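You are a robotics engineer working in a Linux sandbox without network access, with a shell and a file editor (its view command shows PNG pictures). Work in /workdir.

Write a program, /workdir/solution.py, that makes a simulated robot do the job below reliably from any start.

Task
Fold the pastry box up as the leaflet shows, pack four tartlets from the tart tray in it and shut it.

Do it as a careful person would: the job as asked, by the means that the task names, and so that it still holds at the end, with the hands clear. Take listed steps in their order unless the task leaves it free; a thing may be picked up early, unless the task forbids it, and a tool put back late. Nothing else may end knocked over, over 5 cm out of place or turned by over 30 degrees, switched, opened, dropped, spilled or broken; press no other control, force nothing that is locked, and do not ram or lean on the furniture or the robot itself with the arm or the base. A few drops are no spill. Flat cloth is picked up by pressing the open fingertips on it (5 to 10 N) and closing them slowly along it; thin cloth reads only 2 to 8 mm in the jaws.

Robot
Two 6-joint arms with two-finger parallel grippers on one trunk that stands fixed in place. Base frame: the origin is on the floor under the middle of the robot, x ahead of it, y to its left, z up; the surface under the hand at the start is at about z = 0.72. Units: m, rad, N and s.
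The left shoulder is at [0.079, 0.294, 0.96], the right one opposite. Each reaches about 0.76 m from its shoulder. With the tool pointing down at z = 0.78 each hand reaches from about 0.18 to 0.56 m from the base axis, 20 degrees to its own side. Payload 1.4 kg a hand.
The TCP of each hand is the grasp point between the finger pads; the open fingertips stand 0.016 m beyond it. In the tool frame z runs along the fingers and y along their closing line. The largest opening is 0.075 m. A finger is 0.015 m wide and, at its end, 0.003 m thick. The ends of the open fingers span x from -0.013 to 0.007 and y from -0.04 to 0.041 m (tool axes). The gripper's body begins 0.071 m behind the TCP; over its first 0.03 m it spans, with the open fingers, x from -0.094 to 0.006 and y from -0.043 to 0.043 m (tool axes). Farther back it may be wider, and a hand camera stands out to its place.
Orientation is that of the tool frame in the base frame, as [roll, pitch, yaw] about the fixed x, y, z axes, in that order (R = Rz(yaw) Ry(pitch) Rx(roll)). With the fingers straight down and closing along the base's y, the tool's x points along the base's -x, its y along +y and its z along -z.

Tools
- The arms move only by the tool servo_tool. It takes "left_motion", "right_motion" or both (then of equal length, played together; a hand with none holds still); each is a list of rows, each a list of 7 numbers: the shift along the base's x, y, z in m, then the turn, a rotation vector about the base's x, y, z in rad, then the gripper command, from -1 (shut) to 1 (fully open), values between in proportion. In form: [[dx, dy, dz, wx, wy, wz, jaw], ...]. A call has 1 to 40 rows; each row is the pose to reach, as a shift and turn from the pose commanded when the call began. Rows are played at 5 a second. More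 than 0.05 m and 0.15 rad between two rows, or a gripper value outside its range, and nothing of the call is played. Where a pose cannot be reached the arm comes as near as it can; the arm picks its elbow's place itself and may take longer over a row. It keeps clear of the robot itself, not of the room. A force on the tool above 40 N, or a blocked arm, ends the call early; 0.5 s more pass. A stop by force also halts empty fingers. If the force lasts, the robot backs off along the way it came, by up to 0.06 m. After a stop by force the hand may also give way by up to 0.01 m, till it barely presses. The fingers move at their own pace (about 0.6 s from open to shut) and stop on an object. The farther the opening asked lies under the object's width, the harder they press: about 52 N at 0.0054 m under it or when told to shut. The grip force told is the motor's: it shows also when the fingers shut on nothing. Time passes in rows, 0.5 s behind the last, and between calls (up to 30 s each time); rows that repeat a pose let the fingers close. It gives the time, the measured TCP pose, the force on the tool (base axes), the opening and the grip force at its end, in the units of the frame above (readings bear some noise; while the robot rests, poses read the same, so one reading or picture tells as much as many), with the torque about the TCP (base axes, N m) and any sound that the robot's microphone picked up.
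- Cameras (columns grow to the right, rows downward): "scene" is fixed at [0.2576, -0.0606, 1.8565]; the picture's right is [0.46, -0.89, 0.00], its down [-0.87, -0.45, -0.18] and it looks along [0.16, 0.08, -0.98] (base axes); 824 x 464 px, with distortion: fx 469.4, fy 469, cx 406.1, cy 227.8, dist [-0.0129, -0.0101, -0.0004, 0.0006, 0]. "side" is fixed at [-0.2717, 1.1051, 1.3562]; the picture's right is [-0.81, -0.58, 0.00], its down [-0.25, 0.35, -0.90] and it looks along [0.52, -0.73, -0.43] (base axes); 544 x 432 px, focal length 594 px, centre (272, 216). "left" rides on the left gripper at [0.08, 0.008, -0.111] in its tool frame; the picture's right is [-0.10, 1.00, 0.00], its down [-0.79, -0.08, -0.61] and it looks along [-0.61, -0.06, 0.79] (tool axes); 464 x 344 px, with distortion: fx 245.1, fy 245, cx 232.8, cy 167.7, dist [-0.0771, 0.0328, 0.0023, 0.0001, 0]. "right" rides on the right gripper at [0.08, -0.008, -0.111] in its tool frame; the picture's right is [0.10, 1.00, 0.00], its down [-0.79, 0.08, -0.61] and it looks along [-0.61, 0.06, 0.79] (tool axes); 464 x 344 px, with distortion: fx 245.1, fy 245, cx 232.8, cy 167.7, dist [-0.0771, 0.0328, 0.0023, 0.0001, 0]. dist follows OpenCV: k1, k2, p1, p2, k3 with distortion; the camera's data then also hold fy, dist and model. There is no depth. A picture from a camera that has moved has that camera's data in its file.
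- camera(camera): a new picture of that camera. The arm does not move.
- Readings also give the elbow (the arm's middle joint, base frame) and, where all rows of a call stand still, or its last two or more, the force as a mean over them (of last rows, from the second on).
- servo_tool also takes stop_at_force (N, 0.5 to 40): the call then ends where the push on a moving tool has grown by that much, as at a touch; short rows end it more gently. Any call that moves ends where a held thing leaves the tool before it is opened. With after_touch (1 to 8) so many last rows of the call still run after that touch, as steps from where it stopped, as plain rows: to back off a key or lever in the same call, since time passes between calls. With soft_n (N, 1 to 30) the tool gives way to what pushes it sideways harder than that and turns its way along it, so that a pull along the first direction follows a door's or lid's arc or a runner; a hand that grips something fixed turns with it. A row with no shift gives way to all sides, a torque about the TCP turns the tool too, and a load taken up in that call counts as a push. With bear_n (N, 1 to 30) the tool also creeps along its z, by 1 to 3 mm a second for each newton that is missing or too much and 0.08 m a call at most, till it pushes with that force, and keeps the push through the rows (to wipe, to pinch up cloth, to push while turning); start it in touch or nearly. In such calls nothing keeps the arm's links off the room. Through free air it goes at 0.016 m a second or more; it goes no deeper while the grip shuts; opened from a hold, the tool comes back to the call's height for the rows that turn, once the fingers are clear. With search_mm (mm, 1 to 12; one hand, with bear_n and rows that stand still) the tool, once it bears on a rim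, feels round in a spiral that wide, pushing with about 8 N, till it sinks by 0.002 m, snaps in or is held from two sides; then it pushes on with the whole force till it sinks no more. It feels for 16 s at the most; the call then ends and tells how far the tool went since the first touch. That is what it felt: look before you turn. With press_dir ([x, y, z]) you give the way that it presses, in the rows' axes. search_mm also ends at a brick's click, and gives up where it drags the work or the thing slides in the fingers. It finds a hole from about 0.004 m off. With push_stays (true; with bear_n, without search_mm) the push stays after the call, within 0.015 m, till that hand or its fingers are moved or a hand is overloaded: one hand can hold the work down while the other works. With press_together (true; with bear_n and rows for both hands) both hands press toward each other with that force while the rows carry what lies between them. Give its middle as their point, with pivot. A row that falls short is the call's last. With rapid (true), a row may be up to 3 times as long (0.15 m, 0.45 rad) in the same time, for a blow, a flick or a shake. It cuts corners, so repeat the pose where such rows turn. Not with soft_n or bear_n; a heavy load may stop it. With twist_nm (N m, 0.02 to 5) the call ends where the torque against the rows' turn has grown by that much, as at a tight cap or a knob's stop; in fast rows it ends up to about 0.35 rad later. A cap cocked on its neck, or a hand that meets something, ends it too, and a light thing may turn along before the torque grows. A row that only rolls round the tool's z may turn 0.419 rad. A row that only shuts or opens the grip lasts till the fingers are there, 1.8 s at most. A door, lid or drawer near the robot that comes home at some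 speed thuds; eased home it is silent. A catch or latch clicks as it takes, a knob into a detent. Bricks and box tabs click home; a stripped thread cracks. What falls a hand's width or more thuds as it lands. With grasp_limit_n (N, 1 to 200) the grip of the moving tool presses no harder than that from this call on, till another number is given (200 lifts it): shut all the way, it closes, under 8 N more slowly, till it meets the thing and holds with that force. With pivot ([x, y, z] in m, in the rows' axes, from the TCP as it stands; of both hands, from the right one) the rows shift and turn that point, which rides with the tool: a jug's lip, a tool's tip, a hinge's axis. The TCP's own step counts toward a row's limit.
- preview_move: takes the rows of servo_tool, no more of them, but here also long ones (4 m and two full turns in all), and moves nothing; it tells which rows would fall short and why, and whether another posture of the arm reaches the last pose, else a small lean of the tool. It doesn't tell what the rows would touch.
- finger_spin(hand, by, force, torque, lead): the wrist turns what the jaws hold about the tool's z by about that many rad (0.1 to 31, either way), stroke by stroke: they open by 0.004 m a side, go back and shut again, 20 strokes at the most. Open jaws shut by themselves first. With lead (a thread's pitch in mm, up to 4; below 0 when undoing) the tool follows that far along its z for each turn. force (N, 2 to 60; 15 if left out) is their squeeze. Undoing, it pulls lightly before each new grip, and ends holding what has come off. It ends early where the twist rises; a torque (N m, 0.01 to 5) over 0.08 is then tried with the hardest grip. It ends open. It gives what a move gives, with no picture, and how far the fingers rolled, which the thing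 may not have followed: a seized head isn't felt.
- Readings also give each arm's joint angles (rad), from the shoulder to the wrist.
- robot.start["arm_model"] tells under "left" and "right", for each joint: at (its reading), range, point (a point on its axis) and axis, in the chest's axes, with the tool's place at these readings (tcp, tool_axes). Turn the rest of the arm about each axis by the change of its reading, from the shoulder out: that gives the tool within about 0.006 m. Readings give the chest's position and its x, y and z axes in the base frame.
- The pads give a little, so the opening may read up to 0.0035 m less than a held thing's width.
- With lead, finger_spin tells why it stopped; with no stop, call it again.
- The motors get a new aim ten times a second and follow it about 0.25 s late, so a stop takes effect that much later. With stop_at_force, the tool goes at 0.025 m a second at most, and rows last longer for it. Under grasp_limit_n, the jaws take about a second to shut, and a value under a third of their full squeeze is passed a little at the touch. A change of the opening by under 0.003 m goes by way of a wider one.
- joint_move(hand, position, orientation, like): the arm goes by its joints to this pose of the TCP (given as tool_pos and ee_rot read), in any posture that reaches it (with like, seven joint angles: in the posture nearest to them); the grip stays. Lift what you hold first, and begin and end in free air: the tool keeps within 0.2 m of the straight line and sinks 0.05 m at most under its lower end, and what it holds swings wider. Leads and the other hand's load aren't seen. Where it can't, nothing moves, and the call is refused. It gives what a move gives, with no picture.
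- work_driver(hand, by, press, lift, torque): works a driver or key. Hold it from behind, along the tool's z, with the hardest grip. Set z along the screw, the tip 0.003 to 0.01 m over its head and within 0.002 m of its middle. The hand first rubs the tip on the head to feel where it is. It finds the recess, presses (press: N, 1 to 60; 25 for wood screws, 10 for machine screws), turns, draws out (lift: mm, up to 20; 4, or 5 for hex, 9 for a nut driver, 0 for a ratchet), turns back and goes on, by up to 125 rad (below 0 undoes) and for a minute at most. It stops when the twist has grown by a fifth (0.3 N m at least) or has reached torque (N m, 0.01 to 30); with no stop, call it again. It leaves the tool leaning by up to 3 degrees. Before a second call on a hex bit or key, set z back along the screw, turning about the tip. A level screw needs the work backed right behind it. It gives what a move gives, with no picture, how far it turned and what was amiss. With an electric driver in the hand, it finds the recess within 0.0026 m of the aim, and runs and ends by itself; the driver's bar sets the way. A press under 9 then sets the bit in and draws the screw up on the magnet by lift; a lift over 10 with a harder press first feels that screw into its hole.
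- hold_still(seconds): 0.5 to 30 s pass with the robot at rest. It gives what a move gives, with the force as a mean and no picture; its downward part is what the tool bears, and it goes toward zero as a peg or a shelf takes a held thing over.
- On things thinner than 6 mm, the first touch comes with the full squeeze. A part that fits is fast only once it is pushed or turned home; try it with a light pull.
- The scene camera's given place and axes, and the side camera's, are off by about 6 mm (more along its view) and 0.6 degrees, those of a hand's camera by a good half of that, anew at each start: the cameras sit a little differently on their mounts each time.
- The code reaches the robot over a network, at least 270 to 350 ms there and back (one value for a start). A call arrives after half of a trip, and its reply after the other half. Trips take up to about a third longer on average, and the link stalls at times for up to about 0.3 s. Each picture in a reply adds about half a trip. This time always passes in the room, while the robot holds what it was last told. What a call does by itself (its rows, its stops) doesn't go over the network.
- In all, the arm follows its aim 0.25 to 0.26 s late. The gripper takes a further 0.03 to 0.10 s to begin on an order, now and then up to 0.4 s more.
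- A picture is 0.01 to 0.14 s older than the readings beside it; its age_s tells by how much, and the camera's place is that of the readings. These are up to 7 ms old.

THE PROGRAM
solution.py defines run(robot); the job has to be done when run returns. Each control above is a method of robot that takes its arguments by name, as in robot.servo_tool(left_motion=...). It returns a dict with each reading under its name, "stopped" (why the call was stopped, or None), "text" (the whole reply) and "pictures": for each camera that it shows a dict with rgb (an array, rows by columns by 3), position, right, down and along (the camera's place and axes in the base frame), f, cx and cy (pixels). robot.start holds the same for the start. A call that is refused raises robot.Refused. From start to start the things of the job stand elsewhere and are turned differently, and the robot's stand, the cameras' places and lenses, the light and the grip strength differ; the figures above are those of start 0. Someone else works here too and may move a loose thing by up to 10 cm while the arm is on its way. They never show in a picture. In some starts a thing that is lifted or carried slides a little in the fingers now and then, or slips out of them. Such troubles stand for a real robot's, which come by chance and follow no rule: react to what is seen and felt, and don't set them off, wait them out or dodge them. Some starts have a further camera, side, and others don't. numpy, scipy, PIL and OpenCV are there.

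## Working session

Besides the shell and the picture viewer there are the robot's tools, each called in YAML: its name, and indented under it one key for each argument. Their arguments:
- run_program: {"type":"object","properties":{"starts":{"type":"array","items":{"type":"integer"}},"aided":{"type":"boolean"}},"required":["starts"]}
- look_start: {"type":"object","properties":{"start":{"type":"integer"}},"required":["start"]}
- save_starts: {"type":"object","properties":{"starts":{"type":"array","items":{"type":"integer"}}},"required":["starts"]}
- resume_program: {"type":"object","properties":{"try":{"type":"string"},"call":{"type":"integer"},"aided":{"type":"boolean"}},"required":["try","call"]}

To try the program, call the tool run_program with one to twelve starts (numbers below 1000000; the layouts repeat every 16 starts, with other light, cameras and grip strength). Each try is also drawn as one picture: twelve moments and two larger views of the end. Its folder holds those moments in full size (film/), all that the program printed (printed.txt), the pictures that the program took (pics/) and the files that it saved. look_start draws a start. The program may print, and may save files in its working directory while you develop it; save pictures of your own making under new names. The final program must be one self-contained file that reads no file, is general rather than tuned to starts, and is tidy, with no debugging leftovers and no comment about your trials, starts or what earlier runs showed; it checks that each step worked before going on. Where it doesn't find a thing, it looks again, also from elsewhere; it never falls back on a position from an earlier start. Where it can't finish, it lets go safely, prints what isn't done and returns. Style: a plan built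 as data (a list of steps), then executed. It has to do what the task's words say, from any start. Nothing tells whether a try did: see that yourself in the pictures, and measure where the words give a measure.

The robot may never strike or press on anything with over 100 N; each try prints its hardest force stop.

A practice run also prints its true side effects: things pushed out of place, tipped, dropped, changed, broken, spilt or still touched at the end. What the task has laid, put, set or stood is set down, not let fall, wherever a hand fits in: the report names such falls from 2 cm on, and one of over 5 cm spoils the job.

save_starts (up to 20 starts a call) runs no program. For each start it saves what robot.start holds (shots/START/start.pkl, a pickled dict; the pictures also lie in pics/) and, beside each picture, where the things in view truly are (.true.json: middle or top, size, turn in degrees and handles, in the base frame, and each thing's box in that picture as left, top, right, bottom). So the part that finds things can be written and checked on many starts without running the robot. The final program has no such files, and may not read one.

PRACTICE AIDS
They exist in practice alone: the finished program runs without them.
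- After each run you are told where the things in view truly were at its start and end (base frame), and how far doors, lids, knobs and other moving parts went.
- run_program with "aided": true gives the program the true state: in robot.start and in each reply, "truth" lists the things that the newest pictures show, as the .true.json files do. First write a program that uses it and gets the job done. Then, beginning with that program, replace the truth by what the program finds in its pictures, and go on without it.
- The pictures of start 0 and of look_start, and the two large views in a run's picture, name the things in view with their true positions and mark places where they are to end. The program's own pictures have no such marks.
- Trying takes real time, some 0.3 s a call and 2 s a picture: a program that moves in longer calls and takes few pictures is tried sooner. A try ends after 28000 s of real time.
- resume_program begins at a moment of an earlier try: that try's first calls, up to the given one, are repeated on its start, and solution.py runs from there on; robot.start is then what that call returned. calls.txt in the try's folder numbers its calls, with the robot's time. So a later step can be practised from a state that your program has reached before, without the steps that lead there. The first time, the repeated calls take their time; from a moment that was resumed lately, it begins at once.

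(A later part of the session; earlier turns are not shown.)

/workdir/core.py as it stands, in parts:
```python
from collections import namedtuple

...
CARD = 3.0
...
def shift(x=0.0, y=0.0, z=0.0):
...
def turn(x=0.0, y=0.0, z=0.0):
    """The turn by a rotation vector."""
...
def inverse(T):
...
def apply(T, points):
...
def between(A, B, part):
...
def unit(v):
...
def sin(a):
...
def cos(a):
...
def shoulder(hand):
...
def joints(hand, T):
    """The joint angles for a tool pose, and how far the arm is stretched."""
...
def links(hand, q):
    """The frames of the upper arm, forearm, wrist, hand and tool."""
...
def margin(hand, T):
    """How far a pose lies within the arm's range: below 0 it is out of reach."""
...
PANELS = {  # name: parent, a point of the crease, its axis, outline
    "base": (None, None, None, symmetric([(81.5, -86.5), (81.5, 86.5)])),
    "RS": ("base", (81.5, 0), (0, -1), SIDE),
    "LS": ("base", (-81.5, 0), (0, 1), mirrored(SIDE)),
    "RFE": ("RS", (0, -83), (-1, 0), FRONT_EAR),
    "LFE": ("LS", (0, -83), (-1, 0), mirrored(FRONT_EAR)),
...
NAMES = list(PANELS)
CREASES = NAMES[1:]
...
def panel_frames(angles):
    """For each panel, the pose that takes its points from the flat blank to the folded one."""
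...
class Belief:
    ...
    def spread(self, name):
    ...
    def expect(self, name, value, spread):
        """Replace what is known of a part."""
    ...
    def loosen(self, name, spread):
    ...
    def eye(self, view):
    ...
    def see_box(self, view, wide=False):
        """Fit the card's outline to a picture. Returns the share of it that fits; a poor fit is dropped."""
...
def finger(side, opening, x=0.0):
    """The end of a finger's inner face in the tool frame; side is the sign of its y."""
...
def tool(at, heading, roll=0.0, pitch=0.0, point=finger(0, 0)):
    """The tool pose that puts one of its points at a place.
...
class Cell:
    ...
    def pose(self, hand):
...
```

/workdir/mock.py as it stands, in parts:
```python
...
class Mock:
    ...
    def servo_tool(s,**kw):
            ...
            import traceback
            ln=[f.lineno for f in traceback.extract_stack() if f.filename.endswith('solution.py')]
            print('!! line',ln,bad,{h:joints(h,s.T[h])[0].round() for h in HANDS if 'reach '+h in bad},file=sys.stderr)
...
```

```bash
cd /workdir && cat > steps.py <<'E'
from core import *
from dev import dbg  # DEV


# ------------------------------------------------------------------ the job

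def grip(frames, panel, point, back, flip):
    """The tool pose that holds a panel with its fingertips at a point; back is the way from there to the wrist."""
    T = shift(*point, CARD / 2)
    T[:3, 1], T[:3, 2] = (0, 0, flip), (-cos(back), -sin(back), 0)
    T[:3, 0] = np.cross(T[:3, 1], T[:3, 2])
    return frames[NAMES.index(panel)] @ T @ shift(*-finger(0, 0))


def about(point, x=0.0, y=0.0, z=0.0):
    return shift(*point) @ turn(x, y, z) @ shift(*-np.array(point))


class Job(Cell):
    """The steps of the job."""

    def frames(self, **angles):
        return panel_frames([angles.get(name, self.belief[name]) for name in CREASES])

    def slack(self, hand, path):
        """The least margin of reach along a path."""
        legs = [Leg(*leg) if isinstance(leg, tuple) else Leg(leg) for leg in path]
        return min(min(margin(hand, self.command(hand, leg)), margin(hand, self.command(hand, Leg(leg.pose))))
                   for leg in legs)

    def choose(self, path, options, enough=6):
        """The first option (a hand and more arguments of path) that is well in reach, else the best one."""
        best = max(options, key=lambda option: min(enough, self.slack(option[0], path(*option[1:]))))
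        dbg(self, f"choose {best} slack {self.slack(best[0], path(*best[1:])):.0f}")  # DEV
        return best

    def travel(self, hand, pose, jaw=None, over=80.0):
        """Go to a pose through the air, with the fingertips above a height on the way."""
        box = self.belief.box()
        ends = [T @ shift() for T in (self.pose(hand), pose)]
        for T in ends:
            T[2, 3] = max(T[2, 3], over + 16)
        q0, q1 = (joints(hand, box @ T)[0] for T in ends)
        parts = np.linspace(0, 1, 2 + int(abs(q1 - q0).max() / 25))[1:-1]
        way = [inverse(box) @ links(hand, q0 + part * (q1 - q0))[-1] for part in parts]
        for T in way:
            T[2, 3] = max(T[2, 3], over + 16)
        self.trim[hand] *= 0
        self.move(220, **{hand: [ends[0], *way, (ends[1], jaw), pose]}, grasp_limit_n=200)

    def park(self, hand):
        self.travel(hand, inverse(self.belief.box()) @ tool([280, 430 if hand == "left" else -330, 930], 180), 75)

    def inspect(self, hand, **guesses):
        """Look at the box from where a hand is. Creases that may have moved come with guesses of their angles."""
        self.belief.loosen("box", [10, 10, 3])
        view, fits = self.view(hand), []
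        for wide in (False, True):
            for angles in itertools.product(*guesses.values()):
                belief = copy.deepcopy(self.belief)
                for name, angle in zip(guesses, angles):
                    belief.expect(name, angle, 15)
                fits.append((belief.see_box(view, wide), belief))
            share, belief = max(fits, key=lambda fit: fit[0])
            if share > 0.7:
                break
        if share >= 0.5:
            self.belief = belief
        dbg(self, f"see {share:.2f} " + " ".join(f"{n} {self.belief[n]:.0f}~{self.belief.spread(n):.0f}" for n in guesses), view=view)  # DEV
        return share >= 0.5

    def drag(self, goal):
        """Slide the flat blank to a place with two fingertips pressed on its bottom."""
        def path(lean):
            start = self.leaning(hand, [0, 0, 2], 180, lean)
            end = inverse(self.belief.box()) @ goal
            along = unit(end[:3, 3])
            return [shift(z=12) @ start, start, (start, None, (0, 0, -7))] + [
                (between(np.eye(4), end, part) @ start, None, (0, 0, -7) + 3 * along) for part in (0.1, 0.5, 1)]
        hand = "left"
        _, lean = self.choose(path, [(hand, lean) for lean in (0, 10, 20, 30)])
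        self.travel(hand, shift(z=50) @ path(lean)[0], 70)
        self.inspect(hand)
        self.move(60, **{hand: path(lean)})
        dbg(self, "dragged", hand)  # DEV
        moved = self.pose(hand) @ inverse(path(lean)[1])
        self.move(100, **{hand: [self.pose(hand), shift(z=70) @ self.pose(hand)]})
        self.carried(moved)
        self.inspect(hand)

    def carried(self, moved):
        """The box has been moved by this much."""
        box = self.belief.box() @ moved
        yaw = self.belief["box"][2] + np.degrees(np.arctan2(moved[1, 0], moved[0, 0]))
        self.belief.expect("box", [*box[:2, 3], yaw], [15, 15, 8])

    def leaning(self, hand, at, heading, lean):
        """A tool pose whose top leans toward its own shoulder."""
        way = unit((apply(inverse(self.belief.box()), shoulder(hand)) - at)[:2])
        return shift(*at) @ turn(-lean * way[1], lean * way[0]) @ tool([0, 0, 0], heading)

    def pinch_up(self, name):
        """Raise a side: one finger pins the bottom while the other takes the side's edge up by friction."""
        s, angle = np.sign(PANELS[name][1][0]), self.belief[name]

        def path(heading, pitch):
            inner = -s if heading == 90 else s
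            reach = 8 + 37 * cos(angle) + 3 * sin(angle)

            def at(z, lean, jaw):
                return shift(s * 73.5, 0, z) @ turn(y=-s * lean) @ tool([0, 0, 0], heading, 0, pitch, finger(inner, jaw))
            down, wide = (0, 0, -23), reach + 11
            rise = np.linspace(-4, 28, 5)[1:]
            return ([(at(55, -4, wide), wide), at(12, -4, wide), at(3, -4, wide), (at(2, -4, wide), wide, down)]
                    + [(at(2, -4, reach), 0, down)] * 3
                    + [(at(2, lean, reach - lean / 3), 0, down, finger(inner, reach)) for lean in rise]
                    + [(at(4, 28, wide), wide), at(55, 10, wide)])
        hand, *how = self.choose(path, [(hand, heading, pitch) for pitch in (0, 10, -10, 20, -20)
                                        for hand in HANDS for heading in (90, 270)])
        self.travel(hand, *path(*how)[0])
        self.inspect(hand)
        legs = path(*how)
        self.move(**{hand: legs[1:2]})
        self.settle(hand)
        self.move(60, **{hand: legs[2:4]})
        self.move(40, **{hand: legs[4:7]}, grasp_limit_n=15)
        dbg(self, "closed", hand)  # DEV
        self.move(200, **{hand: legs[7:-2]})
        dbg(self, "rolled", hand)  # DEV
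        self.move(100, **{hand: legs[-2:]}, grasp_limit_n=200)
        self.inspect(hand, **{name: (angle, angle + 18, angle + 36)})
E
cat >> dev.py <<'E'

# ---- harness
class Counted:
    def __init__(s,robot,n): s.r=robot; s.n=n; s.start=robot.start; s.Refused=robot.Refused
    def __getattr__(s,k):
        f=getattr(s.r,k)
        def g(**kw):
            s.n+=1; return f(**kw)
        return g
QUIET=[]
def dbg(c,tag,*hands,view=None,pt=None):
    n=getattr(c.robot,'n',0)
    if view is not None and not getattr(c,'mock',0): draw(c,view,f'fit{n:03d}')
    c.lax=1; say(c,f'{n} '+tag,*hands,pt=pt)
def begin(robot,cls):
    "a fresh job, or the saved one of the moment that is resumed"
    t=robot.start['time_s']; job=cls.__new__(cls)
    if t<0.5:
        job.__init__(Counted(robot,0)); job.step=0; job.mock=type(robot).__name__=='Mock'; return job
    best=None
    for f in glob.glob('/workdir/runs/*/state_*.pkl'):
        d=pickle.load(open(f,'rb')); r=d['reply']
        e=abs(r['time_s']-t)/1000+sum(np.abs(np.array(r[h+'_tool_pos'])-robot.start[h+'_tool_pos']).sum() for h in HANDS)
        if best is None or e<best[0]-1e-9 or (abs(e-best[0])<1e-9 and f>best[1]): best=(e,f,d)
    e,f,d=best; print('resumed',f[14:],'%.4f'%e); n=d.pop('calls'); job.__dict__.update(d); job.robot=Counted(robot,n); job.reply={**d['reply'],**robot.start}
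    return job
def keep(job):
    d={k:v for k,v in job.__dict__.items() if k!='robot'}; d['reply']={k:v for k,v in job.reply.items() if k!='pictures'}; d['calls']=job.robot.n
    pickle.dump(d,open(f'state_{job.robot.n:04d}.pkl','wb'))
def play(job,plan,first=None):
    if first is not None: job.step=first
    while job.step<len(plan):
        f,*a=plan[job.step]; f(job,*a); job.step+=1
        job.reply=job.robot.hold_still(seconds=0.5); keep(job)
        say(job,f'== step {job.step-1} {f.__name__} {[x for x in a if isinstance(x,(str,int))]} call {job.robot.n} t{job.reply["time_s"]:.0f}')
E
sed -i 's/^from collections import namedtuple/import copy\nimport itertools\nfrom collections import namedtuple/' core.py
cat > solution.py <<'E'
import sys; sys.path.insert(0,'/workdir')
from dev import *
from steps import *
def cal(c):
    load(c,'cal6',False); c.park('right')
def run(robot):
    job=begin(robot,Job)
    play(job,[(cal,),(Job.drag,shift(390,190,720))]+[(Job.pinch_up,'LS')]*3+[(Job.pinch_up,'RS')]*3)
E
sed -i "s/f.filename.endswith('solution.py')/f.filename.endswith(('solution.py','steps.py'))/g" mock.py; python3 mock.py 6
```

```text
start 6 calls 40 rows 220!! leg [8, 118, 33, 33, 28, 28] right -43 21 [ 67.  61.  57.  62.  87. 159.]
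!! leg [8, 118, 33, 33, 28, 28] right -43 21 [ 67.  61.  57.  62.  87. 159.]
!! leg [8, 118, 33, 33, 28, 28] right -43 21 [ 67.  64.  60.  56.  87. 159.]
!! leg [8, 118, 33, 33, 28, 28] right -43 21 [ 67.  64.  60.  56.  87. 159.]
!! leg [8, 118, 33, 33, 28, 28] right -43 21 [ 67.  65.  60.  55.  87. 159.]
!! leg [8, 118, 33, 33, 28, 28] right -43 21 [ 67.  65.  60.  55.  87. 159.]
!! leg [8, 118, 33, 33, 28, 28] right -43 21 [ 67.  66.  60.  55.  87. 159.]
!! leg [8, 118, 33, 33, 28, 28] right -43 21 [ 67.  66.  60.  55.  87. 159.]
!! leg [8, 118, 33, 33, 28, 28] right -43 26 [ 66.  66.  59.  55.  87. 159.]
!! leg [8, 118, 33, 33, 28, 28] right -43 26 [ 66.  66.  59.  55.  87. 159.]
!! leg [8, 118, 33, 33, 28, 28] right -43 26 [ 66.  66.  59.  55.  87. 159.]
!! leg [8, 118, 33, 33, 28, 28] right -43 26 [ 66.  66.  59.  55.  87. 159.]
!! leg [8, 118, 33, 33, 28, 28] right -43 26 [ 66.  66.  59.  55.  87. 159.]
!! leg [8, 118, 33, 33, 28, 28] right -43 26 [ 66.  66.  59.  55.  87. 159.]
!! leg [8, 118, 33, 33, 28, 28] right -40 40 [ 63.  70.  49.  64.  95. 156.]
!! leg [8, 118, 33, 33, 28, 28] right -40 40 [ 63.  70.  49.  64.  95. 156.]
!! leg [8, 118, 33, 33, 28, 28] right -37 55 [ 61.  78.  34.  75. 102. 153.]
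!! leg [8, 118, 33, 33, 28, 28] right -37 55 [ 61.  78.  34.  75. 102. 153.]
!! leg [8, 118, 33, 33, 28, 28] right -33 72 [ 58.  89.  14.  90. 108. 149.]
!! leg [8, 118, 33, 33, 28, 28] right -33 72 [ 58.  89.  14.  90. 108. 149.]
!! leg [8, 118, 33, 33, 28, 28] right -29 89 [ 56.  90.  14.  94. 114. 145.]
!! leg [8, 118, 33, 33, 28, 28] right -29 89 [ 56.  90.  14.  94. 114. 145.]
!! leg [8, 118, 33, 33, 28, 28] right -30 66 [ 57.  89.  14.  94. 115. 146.]
!! leg [8, 118, 33, 33, 28, 28] right -30 80 [ 57.  89.  14.  94. 115. 146.]
!! leg [8, 118, 33, 33, 28, 28] right -38 44 [ 62.  70.  37.  79. 100. 154.]
!! leg [8, 118, 33, 33, 28, 28] right -38 44 [ 62.  70.  37.  79. 100. 154.]
!! leg [8, 118, 33, 33, 28, 28] right -27 29 [ 70.  83.  14.  84.  87. -18.]
!! leg [8, 118, 33, 33, 28, 28] right -27 29 [ 70.  83.  14.  84.  87. -18.]
!! leg [8, 118, 33, 33, 28, 28] right -25 29 [ 70.  87.  14.  79.  87. -18.]
!! leg [8, 118, 33, 33, 28, 28] right -25 29 [ 70.  87.  14.  79.  87. -18.]
!! leg [8, 118, 33, 33, 28, 28] right -25 29 [ 70.  88.  14.  78.  87. -18.]
!! leg [8, 118, 33, 33, 28, 28] right -25 29 [ 70.  88.  14.  78.  87. -18.]
!! leg [8, 118, 33, 33, 28, 28] right -25 29 [ 70.  88.  14.  78.  87. -18.]
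!! leg [8, 118, 33, 33, 28, 28] right -25 29 [ 70.  88.  14.  78.  87. -18.]
!! leg [8, 118, 33, 33, 28, 28] right -26 34 [ 69.  88.  14.  78.  87. -18.]
!! leg [8, 118, 33, 33, 28, 28] right -26 34 [ 69.  88.  14.  78.  87. -18.]
!! leg [8, 118, 33, 33, 28, 28] right -26 34 [ 69.  88.  14.  78.  87. -18.]
!! leg [8, 118, 33, 33, 28, 28] right -26 34 [ 69.  88.  14.  78.  87. -18.]
!! leg [8, 118, 33, 33, 28, 28] right -26 34 [ 69.  88.  14.  78.  87. -18.]
!! leg [8, 118, 33, 33, 28, 28] right -26 34 [ 69.  88.  14.  78.  87. -18.]
!! leg [8, 118, 33, 33, 28, 28] right -32 48 [ 67.  88.  14.  81.  95. -21.]
!! leg [8, 118, 33, 33, 28, 28] right -32 48 [ 67.  88.  14.  81.  95. -21.]
!! leg [8, 118, 33, 33, 28, 28] right -39 63 [ 64.  88.  14.  84. 102. -23.]
!! leg [8, 118, 33, 33, 28, 28] right -39 63 [ 64.  88.  14.  84. 102. -23.]
!! leg [8, 118, 33, 33, 28, 28] right -47 80 [ 62.  89.  14.  88. 109. -27.]
!! leg [8, 118, 33, 33, 28, 28] right -47 80 [ 62.  89.  14.  88. 109. -27.]
!! leg [8, 118, 33, 33, 28, 28] right -56 86 [ 60.  90.  14.  92. 116. -30.]
!! leg [8, 118, 33, 33, 28, 28] right -56 86 [ 60.  90.  14.  92. 116. -30.]
!! leg [8, 118, 33, 33, 28, 28] right -54 66 [ 61.  89.  14.  92. 116. -30.]
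!! leg [8, 118, 33, 33, 28, 28] right -54 87 [ 61.  89.  14.  92. 116. -30.]
!! leg [8, 118, 33, 33, 28, 28] right -38 53 [ 66.  83.  14.  89. 100. -22.]
!! leg [8, 118, 33, 33, 28, 28] right -38 53 [ 66.  83.  14.  89. 100. -22.]
!! leg [8, 118, 33, 33, 28, 28] right -46 21 [ 68.  82.  14.  94.  84. 161.]
!! leg [8, 118, 33, 33, 28, 28] right -46 21 [ 68.  82.  14.  94.  84. 161.]
!! leg [8, 118, 33, 33, 28, 28] right -46 21 [ 68.  87.  14.  89.  84. 161.]
!! leg [8, 118, 33, 33, 28, 28] right -46 21 [ 68.  87.  14.  89.  84. 161.]
!! leg [8, 118, 33, 33, 28, 28] right -46 21 [ 68.  88.  14.  88.  84. 161.]
!! leg [8, 118, 33, 33, 28, 28] right -46 21 [ 68.  88.  14.  88.  84. 161.]
!! leg [8, 118, 33, 33, 28, 28] right -46 21 [ 68.  88.  14.  88.  84. 161.]
!! leg [8, 118, 33, 33, 28, 28] right -46 21 [ 68.  88.  14.  88.  84. 161.]
!! leg [8, 118, 33, 33, 28, 28] right -45 26 [ 67.  88.  14.  88.  84. 161.]
!! leg [8, 118, 33, 33, 28, 28] right -45 26 [ 67.  88.  14.  88.  84. 161.]
!! leg [8, 118, 33, 33, 28, 28] right -45 26 [ 67.  88.  14.  88.  84. 161.]
!! leg [8, 118, 33, 33, 28, 28] right -45 26 [ 67.  88.  14.  88.  84. 161.]
!! leg [8, 118, 33, 33, 28, 28] right -45 26 [ 67.  88.  14.  88.  84. 161.]
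!! leg [8, 118, 33, 33, 28, 28] right -45 26 [ 67.  88.  14.  88.  84. 161.]
!! leg [8, 118, 33, 33, 28, 28] right -41 42 [ 65.  87.  14.  91.  91. 157.]
!! leg [8, 118, 33, 33, 28, 28] right -41 42 [ 65.  87.  14.  91.  91. 157.]
!! leg [8, 118, 33, 33, 28, 28] right -37 59 [ 62.  88.  14.  94.  97. 153.]
!! leg [8, 118, 33, 33, 28, 28] right -37 59 [ 62.  88.  14.  94.  97. 153.]
!! leg [8, 118, 33, 33, 28, 28] right -32 78 [ 59.  89.  14.  98. 103. 148.]
!! leg [8, 118, 33, 33, 28, 28] right -32 78 [ 59.  89.  14.  98. 103. 148.]
!! leg [8, 118, 33, 33, 28, 28] right -39 92 [ 57.  90.  14. 102. 109. 144.]
!! leg [8, 118, 33, 33, 28, 28] right -39 92 [ 57.  90.  14. 102. 109. 144.]
!! leg [8, 118, 33, 33, 28, 28] right -36 67 [ 58.  89.  14. 102. 109. 144.]
!! leg [8, 118, 33, 33, 28, 28] right -36 88 [ 58.  89.  14. 102. 109. 144.]
!! leg [8, 118, 33, 33, 28, 28] right -39 50 [ 63.  82.  14.  99.  96. 155.]
!! leg [8, 118, 33, 33, 28, 28] right -39 50 [ 63.  82.  14.  99.  96. 155.]
!! leg [8, 118, 33, 33, 28, 28] right -6 27 [ 69.  82.  14.  75.  91. -19.]
!! leg [8, 118, 33, 33, 28, 28] right -6 27 [ 69.  82.  14.  75.  91. -19.]
!! leg [8, 118, 33, 33, 28, 28] right -4 27 [ 69.  84.  20.  67.  91. -19.]
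!! leg [8, 118, 33, 33, 28, 28] right -4 27 [ 69.  84.  20.  67.  91. -19.]
!! leg [8, 118, 33, 33, 28, 28] right -4 27 [ 69.  84.  21.  66.  91. -19.]
!! leg [8, 118, 33, 33, 28, 28] right -4 27 [ 69.  84.  21.  66.  91. -19.]
!! leg [8, 118, 33, 33, 28, 28] right -4 27 [ 69.  84.  21.  65.  91. -19.]
!! leg [8, 118, 33, 33, 28, 28] right -4 27 [ 69.  84.  21.  65.  91. -19.]
!! leg [8, 118, 33, 33, 28, 28] right -4 32 [ 68.  88.  14.  69.  91. -19.]
!! leg [8, 118, 33, 33, 28, 28] right -4 32 [ 68.  88.  14.  69.  91. -19.]
!! leg [8, 118, 33, 33, 28, 28] right -4 32 [ 68.  88.  14.  69.  91. -19.]
!! leg [8, 118, 33, 33, 28, 28] right -4 32 [ 68.  88.  14.  69.  91. -19.]
!! leg [8, 118, 33, 33, 28, 28] right -4 32 [ 68.  88.  14.  69.  91. -19.]
!! leg [8, 118, 33, 33, 28, 28] right -4 32 [ 68.  88.  14.  69.  91. -19.]
!! leg [8, 118, 33, 33, 28, 28] right -11 48 [ 66.  87.  14.  73.  98. -21.]
!! leg [8, 118, 33, 33, 28, 28] right -11 48 [ 66.  87.  14.  73.  98. -21.]
!! leg [8, 118, 33, 33, 28, 28] right -19 65 [ 63.  88.  14.  76. 106. -23.]
!! leg [8, 118, 33, 33, 28, 28] right -19 65 [ 63.  88.  14.  76. 106. -23.]
!! leg [8, 118, 33, 33, 28, 28] right -28 84 [ 61.  88.  14.  80. 113. -25.]
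!! leg [8, 118, 33, 33, 28, 28] right -28 84 [ 61.  88.  14.  80. 113. -25.]
!! leg [8, 118, 33, 33, 28, 28] right -37 93 [ 58.  89.  14.  84. 120. -28.]
!! leg [8, 118, 33, 33, 28, 28] right -37 93 [ 58.  89.  14.  84. 120. -28.]
!! leg [8, 118, 33, 33, 28, 28] right -35 66 [ 59.  88.  14.  84. 120. -27.]
!! leg [8, 118, 33, 33, 28, 28] right -35 90 [ 59.  88.  14.  84. 120. -27.]
!! leg [8, 118, 33, 33, 28, 28] right -18 56 [ 64.  82.  14.  81. 104. -21.]
!! leg [8, 118, 33, 33, 28, 28] right -18 56 [ 64.  82.  14.  81. 104. -21.]
!! leg [8, 118, 33, 33, 28, 28] right -42 21 [ 65.  51.  78.  42.  91. 158.]
!! leg [8, 118, 33, 33, 28, 28] right -42 21 [ 65.  51.  78.  42.  91. 158.]
!! leg [8, 118, 33, 33, 28, 28] right -42 21 [ 65.  56.  79.  36.  91. 158.]
!! leg [8, 118, 33, 33, 28, 28] right -42 21 [ 65.  56.  79.  36.  91. 158.]
!! leg [8, 118, 33, 33, 28, 28] right -42 21 [ 65.  57.  79.  34.  91. 158.]
!! leg [8, 118, 33, 33, 28, 28] right -42 21 [ 65.  57.  79.  34.  91. 158.]
!! leg [8, 118, 33, 33, 28, 28] right -42 21 [ 65.  58.  79.  34.  91. 158.]
!! leg [8, 118, 33, 33, 28, 28] right -42 21 [ 65.  58.  79.  34.  91. 158.]
!! leg [8, 118, 33, 33, 28, 28] right -41 27 [ 65.  58.  78.  35.  91. 157.]
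!! leg [8, 118, 33, 33, 28, 28] right -41 27 [ 65.  58.  78.  35.  91. 157.]
!! leg [8, 118, 33, 33, 28, 28] right -41 27 [ 65.  58.  78.  35.  91. 157.]
!! leg [8, 118, 33, 33, 28, 28] right -41 27 [ 65.  58.  78.  35.  91. 157.]
!! leg [8, 118, 33, 33, 28, 28] right -41 27 [ 65.  58.  78.  35.  91. 157.]
!! leg [8, 118, 33, 33, 28, 28] right -41 27 [ 65.  58.  78.  35.  91. 157.]
!! leg [8, 118, 33, 33, 28, 28] right -39 38 [ 62.  61.  72.  42.  99. 155.]
!! leg [8, 118, 33, 33, 28, 28] right -39 38 [ 62.  61.  72.  42.  99. 155.]
!! leg [8, 118, 33, 33, 28, 28] right -37 51 [ 59.  65.  64.  50. 106. 153.]
!! leg [8, 118, 33, 33, 28, 28] right -37 51 [ 59.  65.  64.  50. 106. 153.]
!! leg [8, 118, 33, 33, 28, 28] right -35 65 [ 57.  71.  52.  60. 113. 151.]
!! leg [8, 118, 33, 33, 28, 28] right -35 65 [ 57.  71.  52.  60. 113. 151.]
!! leg [8, 118, 33, 33, 28, 28] right -32 80 [ 54.  80.  35.  74. 120. 148.]
!! leg [8, 118, 33, 33, 28, 28] right -32 80 [ 54.  80.  35.  74. 120. 148.]
!! leg [8, 118, 33, 33, 28, 28] right -33 66 [ 55.  76.  41.  71. 120. 149.]
!! leg [8, 118, 33, 33, 28, 28] right -33 71 [ 55.  76.  41.  71. 120. 149.]
!! leg [8, 118, 33, 33, 28, 28] right -39 40 [ 61.  57.  65.  55. 104. 155.]
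!! leg [8, 118, 33, 33, 28, 28] right -39 40 [ 61.  57.  65.  55. 104. 155.]
!! leg [8, 118, 33, 33, 28, 28] right -47 31 [ 71.  85.  14.  92.  84. -16.]
!! leg [8, 118, 33, 33, 28, 28] right -47 31 [ 71.  85.  14.  92.  84. -16.]
!! leg [8, 118, 33, 33, 28, 28] right -46 31 [ 71.  89.  14.  87.  84. -16.]
!! leg [8, 118, 33, 33, 28, 28] right -46 31 [ 71.  89.  14.  87.  84. -16.]
!! leg [8, 118, 33, 33, 28, 28] right -46 31 [ 71.  90.  14.  87.  84. -16.]
!! leg [8, 118, 33, 33, 28, 28] right -46 31 [ 71.  90.  14.  87.  84. -16.]
!! leg [8, 118, 33, 33, 28, 28] right -46 31 [ 71.  90.  14.  87.  84. -16.]
!! leg [8, 118, 33, 33, 28, 28] right -46 31 [ 71.  90.  14.  87.  84. -16.]
!! leg [8, 118, 33, 33, 28, 28] right -47 37 [ 70.  90.  14.  87.  84. -16.]
!! leg [8, 118, 33, 33, 28, 28] right -47 37 [ 70.  90.  14.  87.  84. -16.]
!! leg [8, 118, 33, 33, 28, 28] right -47 37 [ 70.  90.  14.  87.  84. -16.]
!! leg [8, 118, 33, 33, 28, 28] right -47 37 [ 70.  90.  14.  87.  84. -16.]
!! leg [8, 118, 33, 33, 28, 28] right -47 37 [ 70.  90.  14.  87.  84. -16.]
!! leg [8, 118, 33, 33, 28, 28] right -47 37 [ 70.  90.  14.  87.  84. -16.]
!! leg [8, 118, 33, 33, 28, 28] right -52 48 [ 68.  89.  14.  89.  91. -20.]
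!! leg [8, 118, 33, 33, 28, 28] right -52 48 [ 68.  89.  14.  89.  91. -20.]
!! leg [8, 118, 33, 33, 28, 28] right -59 61 [ 66.  90.  14.  92.  98. -24.]
!! leg [8, 118, 33, 33, 28, 28] right -59 61 [ 66.  90.  14.  92.  98. -24.]
!! leg [8, 118, 33, 33, 28, 28] right -66 76 [ 64.  90.  14.  95. 105. -28.]
!! leg [8, 118, 33, 33, 28, 28] right -66 76 [ 64.  90.  14.  95. 105. -28.]
!! leg [8, 118, 33, 33, 28, 28] right -74 76 [ 62.  91.  14.  99. 111. -32.]
!! leg [8, 118, 33, 33, 28, 28] right -74 76 [ 62.  91.  14.  99. 111. -32.]
!! leg [8, 118, 33, 33, 28, 28] right -72 67 [ 62.  91.  14. 100. 111. -32.]
!! leg [8, 118, 33, 33, 28, 28] right -72 78 [ 62.  91.  14. 100. 111. -32.]
!! leg [8, 118, 33, 33, 28, 28] right -57 51 [ 67.  85.  14.  96.  97. -22.]
!! leg [8, 118, 33, 33, 28, 28] right -57 51 [ 67.  85.  14.  96.  97. -22.]
!! leg [8, 118, 33, 33, 28, 28] left -8 12 [ -34.    8.  145.   31.  109. -124.]
!! leg [8, 118, 33, 33, 28, 28] left -8 12 [ -34.    8.  145.   31.  109. -124.]
!! leg [8, 118, 33, 33, 28, 28] left -8 10 [ -34.   18.  148.   19.  109. -124.]
!! leg [8, 118, 33, 33, 28, 28] left -8 10 [ -34.   18.  148.   19.  109. -124.]
!! leg [8, 118, 33, 33, 28, 28] left -8 10 [ -34.   20.  148.   16.  109. -124.]
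!! leg [8, 118, 33, 33, 28, 28] left -8 10 [ -34.   20.  148.   16.  109. -124.]
!! leg [8, 118, 33, 33, 28, 28] left -8 10 [ -34.   20.  148.   16.  109. -124.]
!! leg [8, 118, 33, 33, 28, 28] left -8 10 [ -34.   20.  148.   16.  109. -124.]
!! leg [8, 118, 33, 33, 28, 28] left -8 16 [ -33.   21.  147.   16.  109. -124.]
!! leg [8, 118, 33, 33, 28, 28] left -8 16 [ -33.   21.  147.   16.  109. -124.]
!! leg [8, 118, 33, 33, 28, 28] left -8 16 [ -33.   21.  147.   16.  109. -124.]
!! leg [8, 118, 33, 33, 28, 28] left -8 16 [ -33.   21.  147.   16.  109. -124.]
!! leg [8, 118, 33, 33, 28, 28] left -8 16 [ -33.   21.  147.   16.  109. -124.]
!! leg [8, 118, 33, 33, 28, 28] left -8 16 [ -33.   21.  147.   16.  109. -124.]
!! leg [8, 118, 33, 33, 28, 28] left -4 32 [ -30.   24.  140.   26.  105. -120.]
!! leg [8, 118, 33, 33, 28, 28] left -4 32 [ -30.   24.  140.   26.  105. -120.]
!! leg [8, 118, 33, 33, 28, 28] left -1 43 [ -28.   17.  133.   45.  103. -117.]
!! leg [8, 118, 33, 33, 28, 28] left -1 43 [ -28.   17.  133.   45.  103. -117.]
!! leg [8, 118, 33, 33, 28, 28] right -48 23 [ 69.  83.  14. 103.  81. 164.]
!! leg [8, 118, 33, 33, 28, 28] right -48 23 [ 69.  83.  14. 103.  81. 164.]
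!! leg [8, 118, 33, 33, 28, 28] right -48 22 [ 69.  87.  14.  98.  81. 164.]
!! leg [8, 118, 33, 33, 28, 28] right -48 22 [ 69.  87.  14.  98.  81. 164.]
!! leg [8, 118, 33, 33, 28, 28] right -48 22 [ 69.  88.  14.  97.  81. 164.]
!! leg [8, 118, 33, 33, 28, 28] right -48 22 [ 69.  88.  14.  97.  81. 164.]
!! leg [8, 118, 33, 33, 28, 28] right -48 22 [ 69.  88.  14.  97.  81. 164.]
!! leg [8, 118, 33, 33, 28, 28] right -48 22 [ 69.  88.  14.  97.  81. 164.]
!! leg [8, 118, 33, 33, 28, 28] right -48 27 [ 68.  88.  14.  97.  81. 163.]
!! leg [8, 118, 33, 33, 28, 28] right -48 27 [ 68.  88.  14.  97.  81. 163.]
!! leg [8, 118, 33, 33, 28, 28] right -48 27 [ 68.  88.  14.  97.  81. 163.]
!! leg [8, 118, 33, 33, 28, 28] right -48 27 [ 68.  88.  14.  97.  81. 163.]
!! leg [8, 118, 33, 33, 28, 28] right -48 27 [ 68.  88.  14.  97.  81. 163.]
!! leg [8, 118, 33, 33, 28, 28] right -48 27 [ 68.  88.  14.  97.  81. 163.]
!! leg [8, 118, 33, 33, 28, 28] right -43 44 [ 66.  88.  14. 100.  87. 159.]
!! leg [8, 118, 33, 33, 28, 28] right -43 44 [ 66.  88.  14. 100.  87. 159.]
!! leg [8, 118, 33, 33, 28, 28] right -40 63 [ 63.  89.  14. 102.  93. 154.]
!! leg [8, 118, 33, 33, 28, 28] right -40 63 [ 63.  89.  14. 102.  93. 154.]
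!! leg [8, 118, 33, 33, 28, 28] right -48 83 [ 61.  89.  14. 106.  99. 148.]
!! leg [8, 118, 33, 33, 28, 28] right -48 83 [ 61.  89.  14. 106.  99. 148.]
< truncated lines 195-1368 >
....  88.  14.  85.  82. 144.]
!! leg [8, 118, 33, 33, 28, 28] right -40 112 [ 53.  88.  14.  81.  75. 147.]
!! leg [8, 118, 33, 33, 28, 28] right -40 112 [ 53.  88.  14.  81.  75. 147.]
!! leg [8, 118, 33, 33, 28, 28] right -33 106 [ 55.  88.  14.  77.  69. 149.]
!! leg [8, 118, 33, 33, 28, 28] right -33 106 [ 55.  88.  14.  77.  69. 149.]
!! leg [8, 118, 33, 33, 28, 28] right -35 97 [ 57.  89.  14.  73.  62. 151.]
!! leg [8, 118, 33, 33, 28, 28] right -35 97 [ 57.  89.  14.  73.  62. 151.]
!! leg [8, 118, 33, 33, 28, 28] right -34 102 [ 56.  88.  14.  73.  62. 150.]
!! leg [8, 118, 33, 33, 28, 28] right -34 102 [ 56.  88.  14.  73.  62. 150.]
!! leg [8, 118, 33, 33, 28, 28] right -47 136 [ 52.  83.  14.  87.  77. 145.]
!! leg [8, 118, 33, 33, 28, 28] right -47 136 [ 52.  83.  14.  87.  77. 145.]
!! leg [8, 118, 33, 33, 28, 28] right -65 137 [ 50.  84.  14.  79. 100. -37.]
!! leg [8, 118, 33, 33, 28, 28] right -65 137 [ 50.  84.  14.  79. 100. -37.]
!! leg [8, 118, 33, 33, 28, 28] right -63 122 [ 50.  87.  14.  75. 100. -37.]
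!! leg [8, 118, 33, 33, 28, 28] right -63 122 [ 50.  87.  14.  75. 100. -37.]
!! leg [8, 118, 33, 33, 28, 28] right -63 118 [ 50.  88.  14.  74. 100. -37.]
!! leg [8, 118, 33, 33, 28, 28] right -63 118 [ 50.  88.  14.  74. 100. -37.]
!! leg [8, 118, 33, 33, 28, 28] right -63 118 [ 50.  88.  14.  74. 100. -37.]
!! leg [8, 118, 33, 33, 28, 28] right -63 118 [ 50.  88.  14.  74. 100. -37.]
!! leg [8, 118, 33, 33, 28, 28] right -61 117 [ 50.  88.  14.  74. 100. -37.]
!! leg [8, 118, 33, 33, 28, 28] right -61 117 [ 50.  88.  14.  74. 100. -37.]
!! leg [8, 118, 33, 33, 28, 28] right -61 117 [ 50.  88.  14.  74. 100. -37.]
!! leg [8, 118, 33, 33, 28, 28] right -61 117 [ 50.  88.  14.  74. 100. -37.]
!! leg [8, 118, 33, 33, 28, 28] right -61 117 [ 50.  88.  14.  74. 100. -37.]
!! leg [8, 118, 33, 33, 28, 28] right -61 117 [ 50.  88.  14.  74. 100. -37.]
!! leg [8, 118, 33, 33, 28, 28] right -50 114 [ 52.  88.  14.  69.  94. -36.]
!! leg [8, 118, 33, 33, 28, 28] right -50 114 [ 52.  88.  14.  69.  94. -36.]
!! leg [8, 118, 33, 33, 28, 28] right -39 108 [ 54.  88.  14.  65.  87. -35.]
!! leg [8, 118, 33, 33, 28, 28] right -39 108 [ 54.  88.  14.  65.  87. -35.]
!! leg [8, 118, 33, 33, 28, 28] right -29 101 [ 56.  88.  14.  60.  80. -35.]
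!! leg [8, 118, 33, 33, 28, 28] right -29 101 [ 56.  88.  14.  60.  80. -35.]
!! leg [8, 118, 33, 33, 28, 28] right -20 92 [ 58.  89.  14.  54.  73. -35.]
!! leg [8, 118, 33, 33, 28, 28] right -20 92 [ 58.  89.  14.  54.  73. -35.]
!! leg [8, 118, 33, 33, 28, 28] right -22 96 [ 57.  89.  14.  55.  73. -36.]
!! leg [8, 118, 33, 33, 28, 28] right -22 96 [ 57.  89.  14.  55.  73. -36.]
!! leg [8, 118, 33, 33, 28, 28] right -46 133 [ 53.  83.  14.  71.  89. -36.]
!! leg [8, 118, 33, 33, 28, 28] right -46 133 [ 53.  83.  14.  71.  89. -36.]
!! leg [8, 118, 33, 33, 28, 28] right -32 146 [ 44.  84.  14.  79. 101. 138.]
!! leg [8, 118, 33, 33, 28, 28] right -32 146 [ 44.  84.  14.  79. 101. 138.]
!! leg [8, 118, 33, 33, 28, 28] right -30 131 [ 44.  88.  14.  75. 101. 138.]
!! leg [8, 118, 33, 33, 28, 28] right -30 131 [ 44.  88.  14.  75. 101. 138.]
!! leg [8, 118, 33, 33, 28, 28] right -30 128 [ 44.  89.  14.  74. 101. 138.]
!! leg [8, 118, 33, 33, 28, 28] right -30 128 [ 44.  89.  14.  74. 101. 138.]
!! leg [8, 118, 33, 33, 28, 28] right -30 128 [ 44.  89.  14.  74. 101. 138.]
!! leg [8, 118, 33, 33, 28, 28] right -30 128 [ 44.  89.  14.  74. 101. 138.]
!! leg [8, 118, 33, 33, 28, 28] right -28 127 [ 45.  89.  14.  74. 101. 138.]
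!! leg [8, 118, 33, 33, 28, 28] right -28 127 [ 45.  89.  14.  74. 101. 138.]
!! leg [8, 118, 33, 33, 28, 28] right -28 127 [ 45.  89.  14.  74. 101. 138.]
!! leg [8, 118, 33, 33, 28, 28] right -28 127 [ 45.  89.  14.  74. 101. 138.]
!! leg [8, 118, 33, 33, 28, 28] right -28 127 [ 45.  89.  14.  74. 101. 138.]
!! leg [8, 118, 33, 33, 28, 28] right -28 127 [ 45.  89.  14.  74. 101. 138.]
!! leg [8, 118, 33, 33, 28, 28] right -23 123 [ 47.  89.  14.  68.  95. 139.]
!! leg [8, 118, 33, 33, 28, 28] right -23 123 [ 47.  89.  14.  68.  95. 139.]
!! leg [8, 118, 33, 33, 28, 28] right -24 117 [ 49.  89.  14.  63.  88. 140.]
!! leg [8, 118, 33, 33, 28, 28] right -24 117 [ 49.  89.  14.  63.  88. 140.]
!! leg [8, 118, 33, 33, 28, 28] right -24 157 [ 51.  74.  46.  41.  82. 140.]
!! leg [8, 118, 33, 33, 28, 28] right -24 157 [ 51.  74.  46.  41.  82. 140.]
!! leg [8, 118, 33, 33, 28, 28] right -23 150 [ 53.  69.  59.  28.  75. 139.]
!! leg [8, 118, 33, 33, 28, 28] right -23 150 [ 53.  69.  59.  28.  75. 139.]
!! leg [8, 118, 33, 33, 28, 28] right -23 160 [ 52.  70.  56.  30.  75. 139.]
!! leg [8, 118, 33, 33, 28, 28] right -23 160 [ 52.  70.  56.  30.  75. 139.]
!! leg [8, 118, 33, 33, 28, 28] right -23 142 [ 48.  83.  14.  70.  90. 139.]
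!! leg [8, 118, 33, 33, 28, 28] right -23 142 [ 48.  83.  14.  70.  90. 139.]
!! leg [8, 118, 33, 33, 28, 28] right -99 121 [ 53.  86.  14.  93.  88. -35.]
!! leg [8, 118, 33, 33, 28, 28] right -99 121 [ 53.  86.  14.  93.  88. -35.]
!! leg [8, 118, 33, 33, 28, 28] right -98 106 [ 53.  89.  14.  89.  88. -35.]
!! leg [8, 118, 33, 33, 28, 28] right -98 106 [ 53.  89.  14.  89.  88. -35.]
!! leg [8, 118, 33, 33, 28, 28] right -98 103 [ 53.  90.  14.  88.  88. -35.]
!! leg [8, 118, 33, 33, 28, 28] right -98 103 [ 53.  90.  14.  88.  88. -35.]
!! leg [8, 118, 33, 33, 28, 28] right -98 103 [ 53.  90.  14.  88.  88. -35.]
!! leg [8, 118, 33, 33, 28, 28] right -98 103 [ 53.  90.  14.  88.  88. -35.]
!! leg [8, 118, 33, 33, 28, 28] right -96 102 [ 53.  90.  14.  88.  88. -34.]
!! leg [8, 118, 33, 33, 28, 28] right -96 102 [ 53.  90.  14.  88.  88. -34.]
!! leg [8, 118, 33, 33, 28, 28] right -96 102 [ 53.  90.  14.  88.  88. -34.]
!! leg [8, 118, 33, 33, 28, 28] right -96 102 [ 53.  90.  14.  88.  88. -34.]
!! leg [8, 118, 33, 33, 28, 28] right -96 102 [ 53.  90.  14.  88.  88. -34.]
!! leg [8, 118, 33, 33, 28, 28] right -96 102 [ 53.  90.  14.  88.  88. -34.]
!! leg [8, 118, 33, 33, 28, 28] right -87 100 [ 55.  90.  14.  84.  82. -32.]
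!! leg [8, 118, 33, 33, 28, 28] right -87 100 [ 55.  90.  14.  84.  82. -32.]
!! leg [8, 118, 33, 33, 28, 28] right -78 95 [ 57.  89.  14.  81.  76. -29.]
!! leg [8, 118, 33, 33, 28, 28] right -78 95 [ 57.  89.  14.  81.  76. -29.]
!! leg [8, 118, 33, 33, 28, 28] right -69 90 [ 58.  90.  14.  77.  69. -27.]
!! leg [8, 118, 33, 33, 28, 28] right -69 90 [ 58.  90.  14.  77.  69. -27.]
!! leg [8, 118, 33, 33, 28, 28] right -61 83 [ 60.  90.  14.  73.  61. -26.]
!! leg [8, 118, 33, 33, 28, 28] right -61 83 [ 60.  90.  14.  73.  61. -26.]
!! leg [8, 118, 33, 33, 28, 28] right -63 87 [ 60.  90.  14.  73.  62. -26.]
!! leg [8, 118, 33, 33, 28, 28] right -63 87 [ 60.  90.  14.  73.  62. -26.]
!! leg [8, 118, 33, 33, 28, 28] right -83 118 [ 56.  85.  14.  86.  77. -30.]
!! leg [8, 118, 33, 33, 28, 28] right -83 118 [ 56.  85.  14.  86.  77. -30.]
!! leg [8, 118, 33, 33, 28, 28] right -83 132 [ 50.  84.  14. 102.  82. 143.]
!! leg [8, 118, 33, 33, 28, 28] right -83 132 [ 50.  84.  14. 102.  82. 143.]
!! leg [8, 118, 33, 33, 28, 28] right -82 118 [ 50.  88.  14.  98.  82. 143.]
!! leg [8, 118, 33, 33, 28, 28] right -82 118 [ 50.  88.  14.  98.  82. 143.]
!! leg [8, 118, 33, 33, 28, 28] right -82 115 [ 50.  89.  14.  97.  82. 143.]
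!! leg [8, 118, 33, 33, 28, 28] right -82 115 [ 50.  89.  14.  97.  82. 143.]
!! leg [8, 118, 33, 33, 28, 28] right -82 115 [ 50.  89.  14.  97.  82. 143.]
!! leg [8, 118, 33, 33, 28, 28] right -82 115 [ 50.  89.  14.  97.  82. 143.]
!! leg [8, 118, 33, 33, 28, 28] right -80 114 [ 50.  89.  14.  97.  82. 144.]
!! leg [8, 118, 33, 33, 28, 28] right -80 114 [ 50.  89.  14.  97.  82. 144.]
!! leg [8, 118, 33, 33, 28, 28] right -80 114 [ 50.  89.  14.  97.  82. 144.]
!! leg [8, 118, 33, 33, 28, 28] right -80 114 [ 50.  89.  14.  97.  82. 144.]
!! leg [8, 118, 33, 33, 28, 28] right -80 114 [ 50.  89.  14.  97.  82. 144.]
!! leg [8, 118, 33, 33, 28, 28] right -80 114 [ 50.  89.  14.  97.  82. 144.]
!! leg [8, 118, 33, 33, 28, 28] right -70 111 [ 52.  88.  14.  94.  76. 147.]
!! leg [8, 118, 33, 33, 28, 28] right -70 111 [ 52.  88.  14.  94.  76. 147.]
!! leg [8, 118, 33, 33, 28, 28] right -60 106 [ 54.  88.  14.  90.  70. 151.]
!! leg [8, 118, 33, 33, 28, 28] right -60 106 [ 54.  88.  14.  90.  70. 151.]
!! leg [8, 118, 33, 33, 28, 28] right -50 100 [ 56.  88.  14.  87.  64. 155.]
!! leg [8, 118, 33, 33, 28, 28] right -50 100 [ 56.  88.  14.  87.  64. 155.]
!! leg [8, 118, 33, 33, 28, 28] right -42 92 [ 59.  89.  14.  84.  57. 158.]
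!! leg [8, 118, 33, 33, 28, 28] right -42 92 [ 59.  89.  14.  84.  57. 158.]
!! leg [8, 118, 33, 33, 28, 28] right -44 97 [ 58.  89.  14.  84.  57. 157.]
!! leg [8, 118, 33, 33, 28, 28] right -44 97 [ 58.  89.  14.  84.  57. 157.]
!! leg [8, 118, 33, 33, 28, 28] right -66 129 [ 53.  83.  14.  96.  72. 150.]
!! leg [8, 118, 33, 33, 28, 28] right -66 129 [ 53.  83.  14.  96.  72. 150.]
!! leg [8, 118, 33, 33, 28, 28] right -47 142 [ 48.  83.  14.  71. 107. -37.]
!! leg [8, 118, 33, 33, 28, 28] right -47 142 [ 48.  83.  14.  71. 107. -37.]
!! leg [8, 118, 33, 33, 28, 28] right -45 126 [ 48.  87.  14.  67. 107. -37.]
!! leg [8, 118, 33, 33, 28, 28] right -45 126 [ 48.  87.  14.  67. 107. -37.]
!! leg [8, 118, 33, 33, 28, 28] right -45 123 [ 48.  88.  14.  66. 107. -37.]
!! leg [8, 118, 33, 33, 28, 28] right -45 123 [ 48.  88.  14.  66. 107. -37.]
!! leg [8, 118, 33, 33, 28, 28] right -45 123 [ 48.  88.  14.  66. 107. -37.]
!! leg [8, 118, 33, 33, 28, 28] right -45 123 [ 48.  88.  14.  66. 107. -37.]
!! leg [8, 118, 33, 33, 28, 28] right -43 122 [ 48.  88.  14.  66. 107. -37.]
!! leg [8, 118, 33, 33, 28, 28] right -43 122 [ 48.  88.  14.  66. 107. -37.]
!! leg [8, 118, 33, 33, 28, 28] right -43 122 [ 48.  88.  14.  66. 107. -37.]
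!! leg [8, 118, 33, 33, 28, 28] right -43 122 [ 48.  88.  14.  66. 107. -37.]
!! leg [8, 118, 33, 33, 28, 28] right -43 122 [ 48.  88.  14.  66. 107. -37.]
!! leg [8, 118, 33, 33, 28, 28] right -43 122 [ 48.  88.  14.  66. 107. -37.]
!! leg [8, 118, 33, 33, 28, 28] right -32 118 [ 50.  88.  14.  61. 100. -36.]
!! leg [8, 118, 33, 33, 28, 28] right -32 118 [ 50.  88.  14.  61. 100. -36.]
!! leg [8, 118, 33, 33, 28, 28] right -21 112 [ 52.  88.  14.  56.  93. -37.]
!! leg [8, 118, 33, 33, 28, 28] right -21 112 [ 52.  88.  14.  56.  93. -37.]
!! leg [8, 118, 33, 33, 28, 28] right -10 104 [ 54.  89.  14.  51.  86. -38.]
!! leg [8, 118, 33, 33, 28, 28] right -10 104 [ 54.  89.  14.  51.  86. -38.]
!! leg [8, 118, 33, 33, 28, 28] right -1 124 [ 57.  81.  32.  36.  80. -39.]
!! leg [8, 118, 33, 33, 28, 28] right -1 124 [ 57.  81.  32.  36.  80. -39.]
!! leg [8, 118, 33, 33, 28, 28] right -3 116 [ 56.  84.  24.  41.  80. -40.]
!! leg [8, 118, 33, 33, 28, 28] right -3 116 [ 56.  84.  24.  41.  80. -40.]
!! leg [8, 118, 33, 33, 28, 28] right -28 137 [ 51.  83.  14.  63.  95. -37.]
!! leg [8, 118, 33, 33, 28, 28] right -28 137 [ 51.  83.  14.  63.  95. -37.]
!! leg [8, 118, 33, 33, 28, 28] right -22 146 [ 43.  85.  14.  70. 108. 138.]
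!! leg [8, 118, 33, 33, 28, 28] right -22 146 [ 43.  85.  14.  70. 108. 138.]
!! leg [8, 118, 33, 33, 28, 28] right -22 131 [ 43.  90.  14.  66. 108. 138.]
!! leg [8, 118, 33, 33, 28, 28] right -22 131 [ 43.  90.  14.  66. 108. 138.]
!! leg [8, 118, 33, 33, 28, 28] right -22 128 [ 43.  91.  14.  65. 108. 138.]
!! leg [8, 118, 33, 33, 28, 28] right -22 128 [ 43.  91.  14.  65. 108. 138.]
!! leg [8, 118, 33, 33, 28, 28] right -22 128 [ 43.  91.  14.  65. 108. 138.]
!! leg [8, 118, 33, 33, 28, 28] right -22 128 [ 43.  91.  14.  65. 108. 138.]
!! leg [8, 118, 33, 33, 28, 28] right -22 127 [ 43.  91.  14.  65. 108. 138.]
!! leg [8, 118, 33, 33, 28, 28] right -22 127 [ 43.  91.  14.  65. 108. 138.]
!! leg [8, 118, 33, 33, 28, 28] right -22 127 [ 43.  91.  14.  65. 108. 138.]
!! leg [8, 118, 33, 33, 28, 28] right -22 127 [ 43.  91.  14.  65. 108. 138.]
!! leg [8, 118, 33, 33, 28, 28] right -22 127 [ 43.  91.  14.  65. 108. 138.]
!! leg [8, 118, 33, 33, 28, 28] right -22 127 [ 43.  91.  14.  65. 108. 138.]
!! leg [8, 118, 33, 33, 28, 28] right -22 145 [ 45.  83.  30.  51. 102. 138.]
!! leg [8, 118, 33, 33, 28, 28] right -22 145 [ 45.  83.  30.  51. 102. 138.]
!! leg [8, 118, 33, 33, 28, 28] right -22 168 [ 47.  73.  51.  35.  96. 138.]
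!! leg [8, 118, 33, 33, 28, 28] right -22 168 [ 47.  73.  51.  35.  96. 138.]
!! leg [8, 118, 33, 33, 28, 28] right -21 167 [ 48.  68.  63.  22.  89. 137.]
!! leg [8, 118, 33, 33, 28, 28] right -21 167 [ 48.  68.  63.  22.  89. 137.]
!! leg [8, 118, 33, 33, 28, 28] right -20 143 [ 50.  65.  73.  11.  83. 136.]
!! leg [8, 118, 33, 33, 28, 28] right -20 143 [ 50.  65.  73.  11.  83. 136.]
!! leg [8, 118, 33, 33, 28, 28] right -19 153 [ 50.  65.  70.  13.  83. 135.]
!! leg [8, 118, 33, 33, 28, 28] right -19 153 [ 50.  65.  70.  13.  83. 135.]
!! leg [8, 118, 33, 33, 28, 28] right -22 182 [ 45.  71.  41.  47.  97. 138.]
!! leg [8, 118, 33, 33, 28, 28] right -22 182 [ 45.  71.  41.  47.  97. 138.]
!! leg [8, 118, 33, 33, 28, 28] right -115 111 [ 54.  87.  14.  99.  83. -33.]
!! leg [8, 118, 33, 33, 28, 28] right -115 111 [ 54.  87.  14.  99.  83. -33.]
!! leg [8, 118, 33, 33, 28, 28] right -115 97 [ 54.  91.  14.  96.  83. -33.]
!! leg [8, 118, 33, 33, 28, 28] right -115 97 [ 54.  91.  14.  96.  83. -33.]
!! leg [8, 118, 33, 33, 28, 28] right -115 94 [ 54.  91.  14.  95.  83. -33.]
!! leg [8, 118, 33, 33, 28, 28] right -115 94 [ 54.  91.  14.  95.  83. -33.]
!! leg [8, 118, 33, 33, 28, 28] right -115 93 [ 54.  92.  14.  95.  83. -33.]
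!! leg [8, 118, 33, 33, 28, 28] right -115 93 [ 54.  92.  14.  95.  83. -33.]
!! leg [8, 118, 33, 33, 28, 28] right -113 93 [ 54.  92.  14.  95.  83. -32.]
!! leg [8, 118, 33, 33, 28, 28] right -113 93 [ 54.  92.  14.  95.  83. -32.]
!! leg [8, 118, 33, 33, 28, 28] right -113 93 [ 54.  92.  14.  95.  83. -32.]
!! leg [8, 118, 33, 33, 28, 28] right -113 93 [ 54.  92.  14.  95.  83. -32.]
!! leg [8, 118, 33, 33, 28, 28] right -113 93 [ 54.  92.  14.  95.  83. -32.]
!! leg [8, 118, 33, 33, 28, 28] right -113 93 [ 54.  92.  14.  95.  83. -32.]
!! leg [8, 118, 33, 33, 28, 28] right -105 90 [ 56.  91.  14.  92.  77. -29.]
!! leg [8, 118, 33, 33, 28, 28] right -105 90 [ 56.  91.  14.  92.  77. -29.]
!! leg [8, 118, 33, 33, 28, 28] right -97 87 [ 58.  91.  14.  89.  71. -26.]
!! leg [8, 118, 33, 33, 28, 28] right -97 87 [ 58.  91.  14.  89.  71. -26.]
!! leg [8, 118, 33, 33, 28, 28] right -90 82 [ 59.  91.  14.  86.  64. -22.]
!! leg [8, 118, 33, 33, 28, 28] right -90 82 [ 59.  91.  14.  86.  64. -22.]
!! leg [8, 118, 33, 33, 28, 28] right -83 75 [ 61.  92.  14.  83.  58. -19.]
!! leg [8, 118, 33, 33, 28, 28] right -83 75 [ 61.  92.  14.  83.  58. -19.]
!! leg [8, 118, 33, 33, 28, 28] right -85 80 [ 60.  91.  14.  83.  57. -20.]
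!! leg [8, 118, 33, 33, 28, 28] right -85 80 [ 60.  91.  14.  83.  57. -20.]
!! leg [8, 118, 33, 33, 28, 28] right -101 108 [ 57.  87.  14.  94.  72. -27.]
!! leg [8, 118, 33, 33, 28, 28] right -101 108 [ 57.  87.  14.  94.  72. -27.]
```

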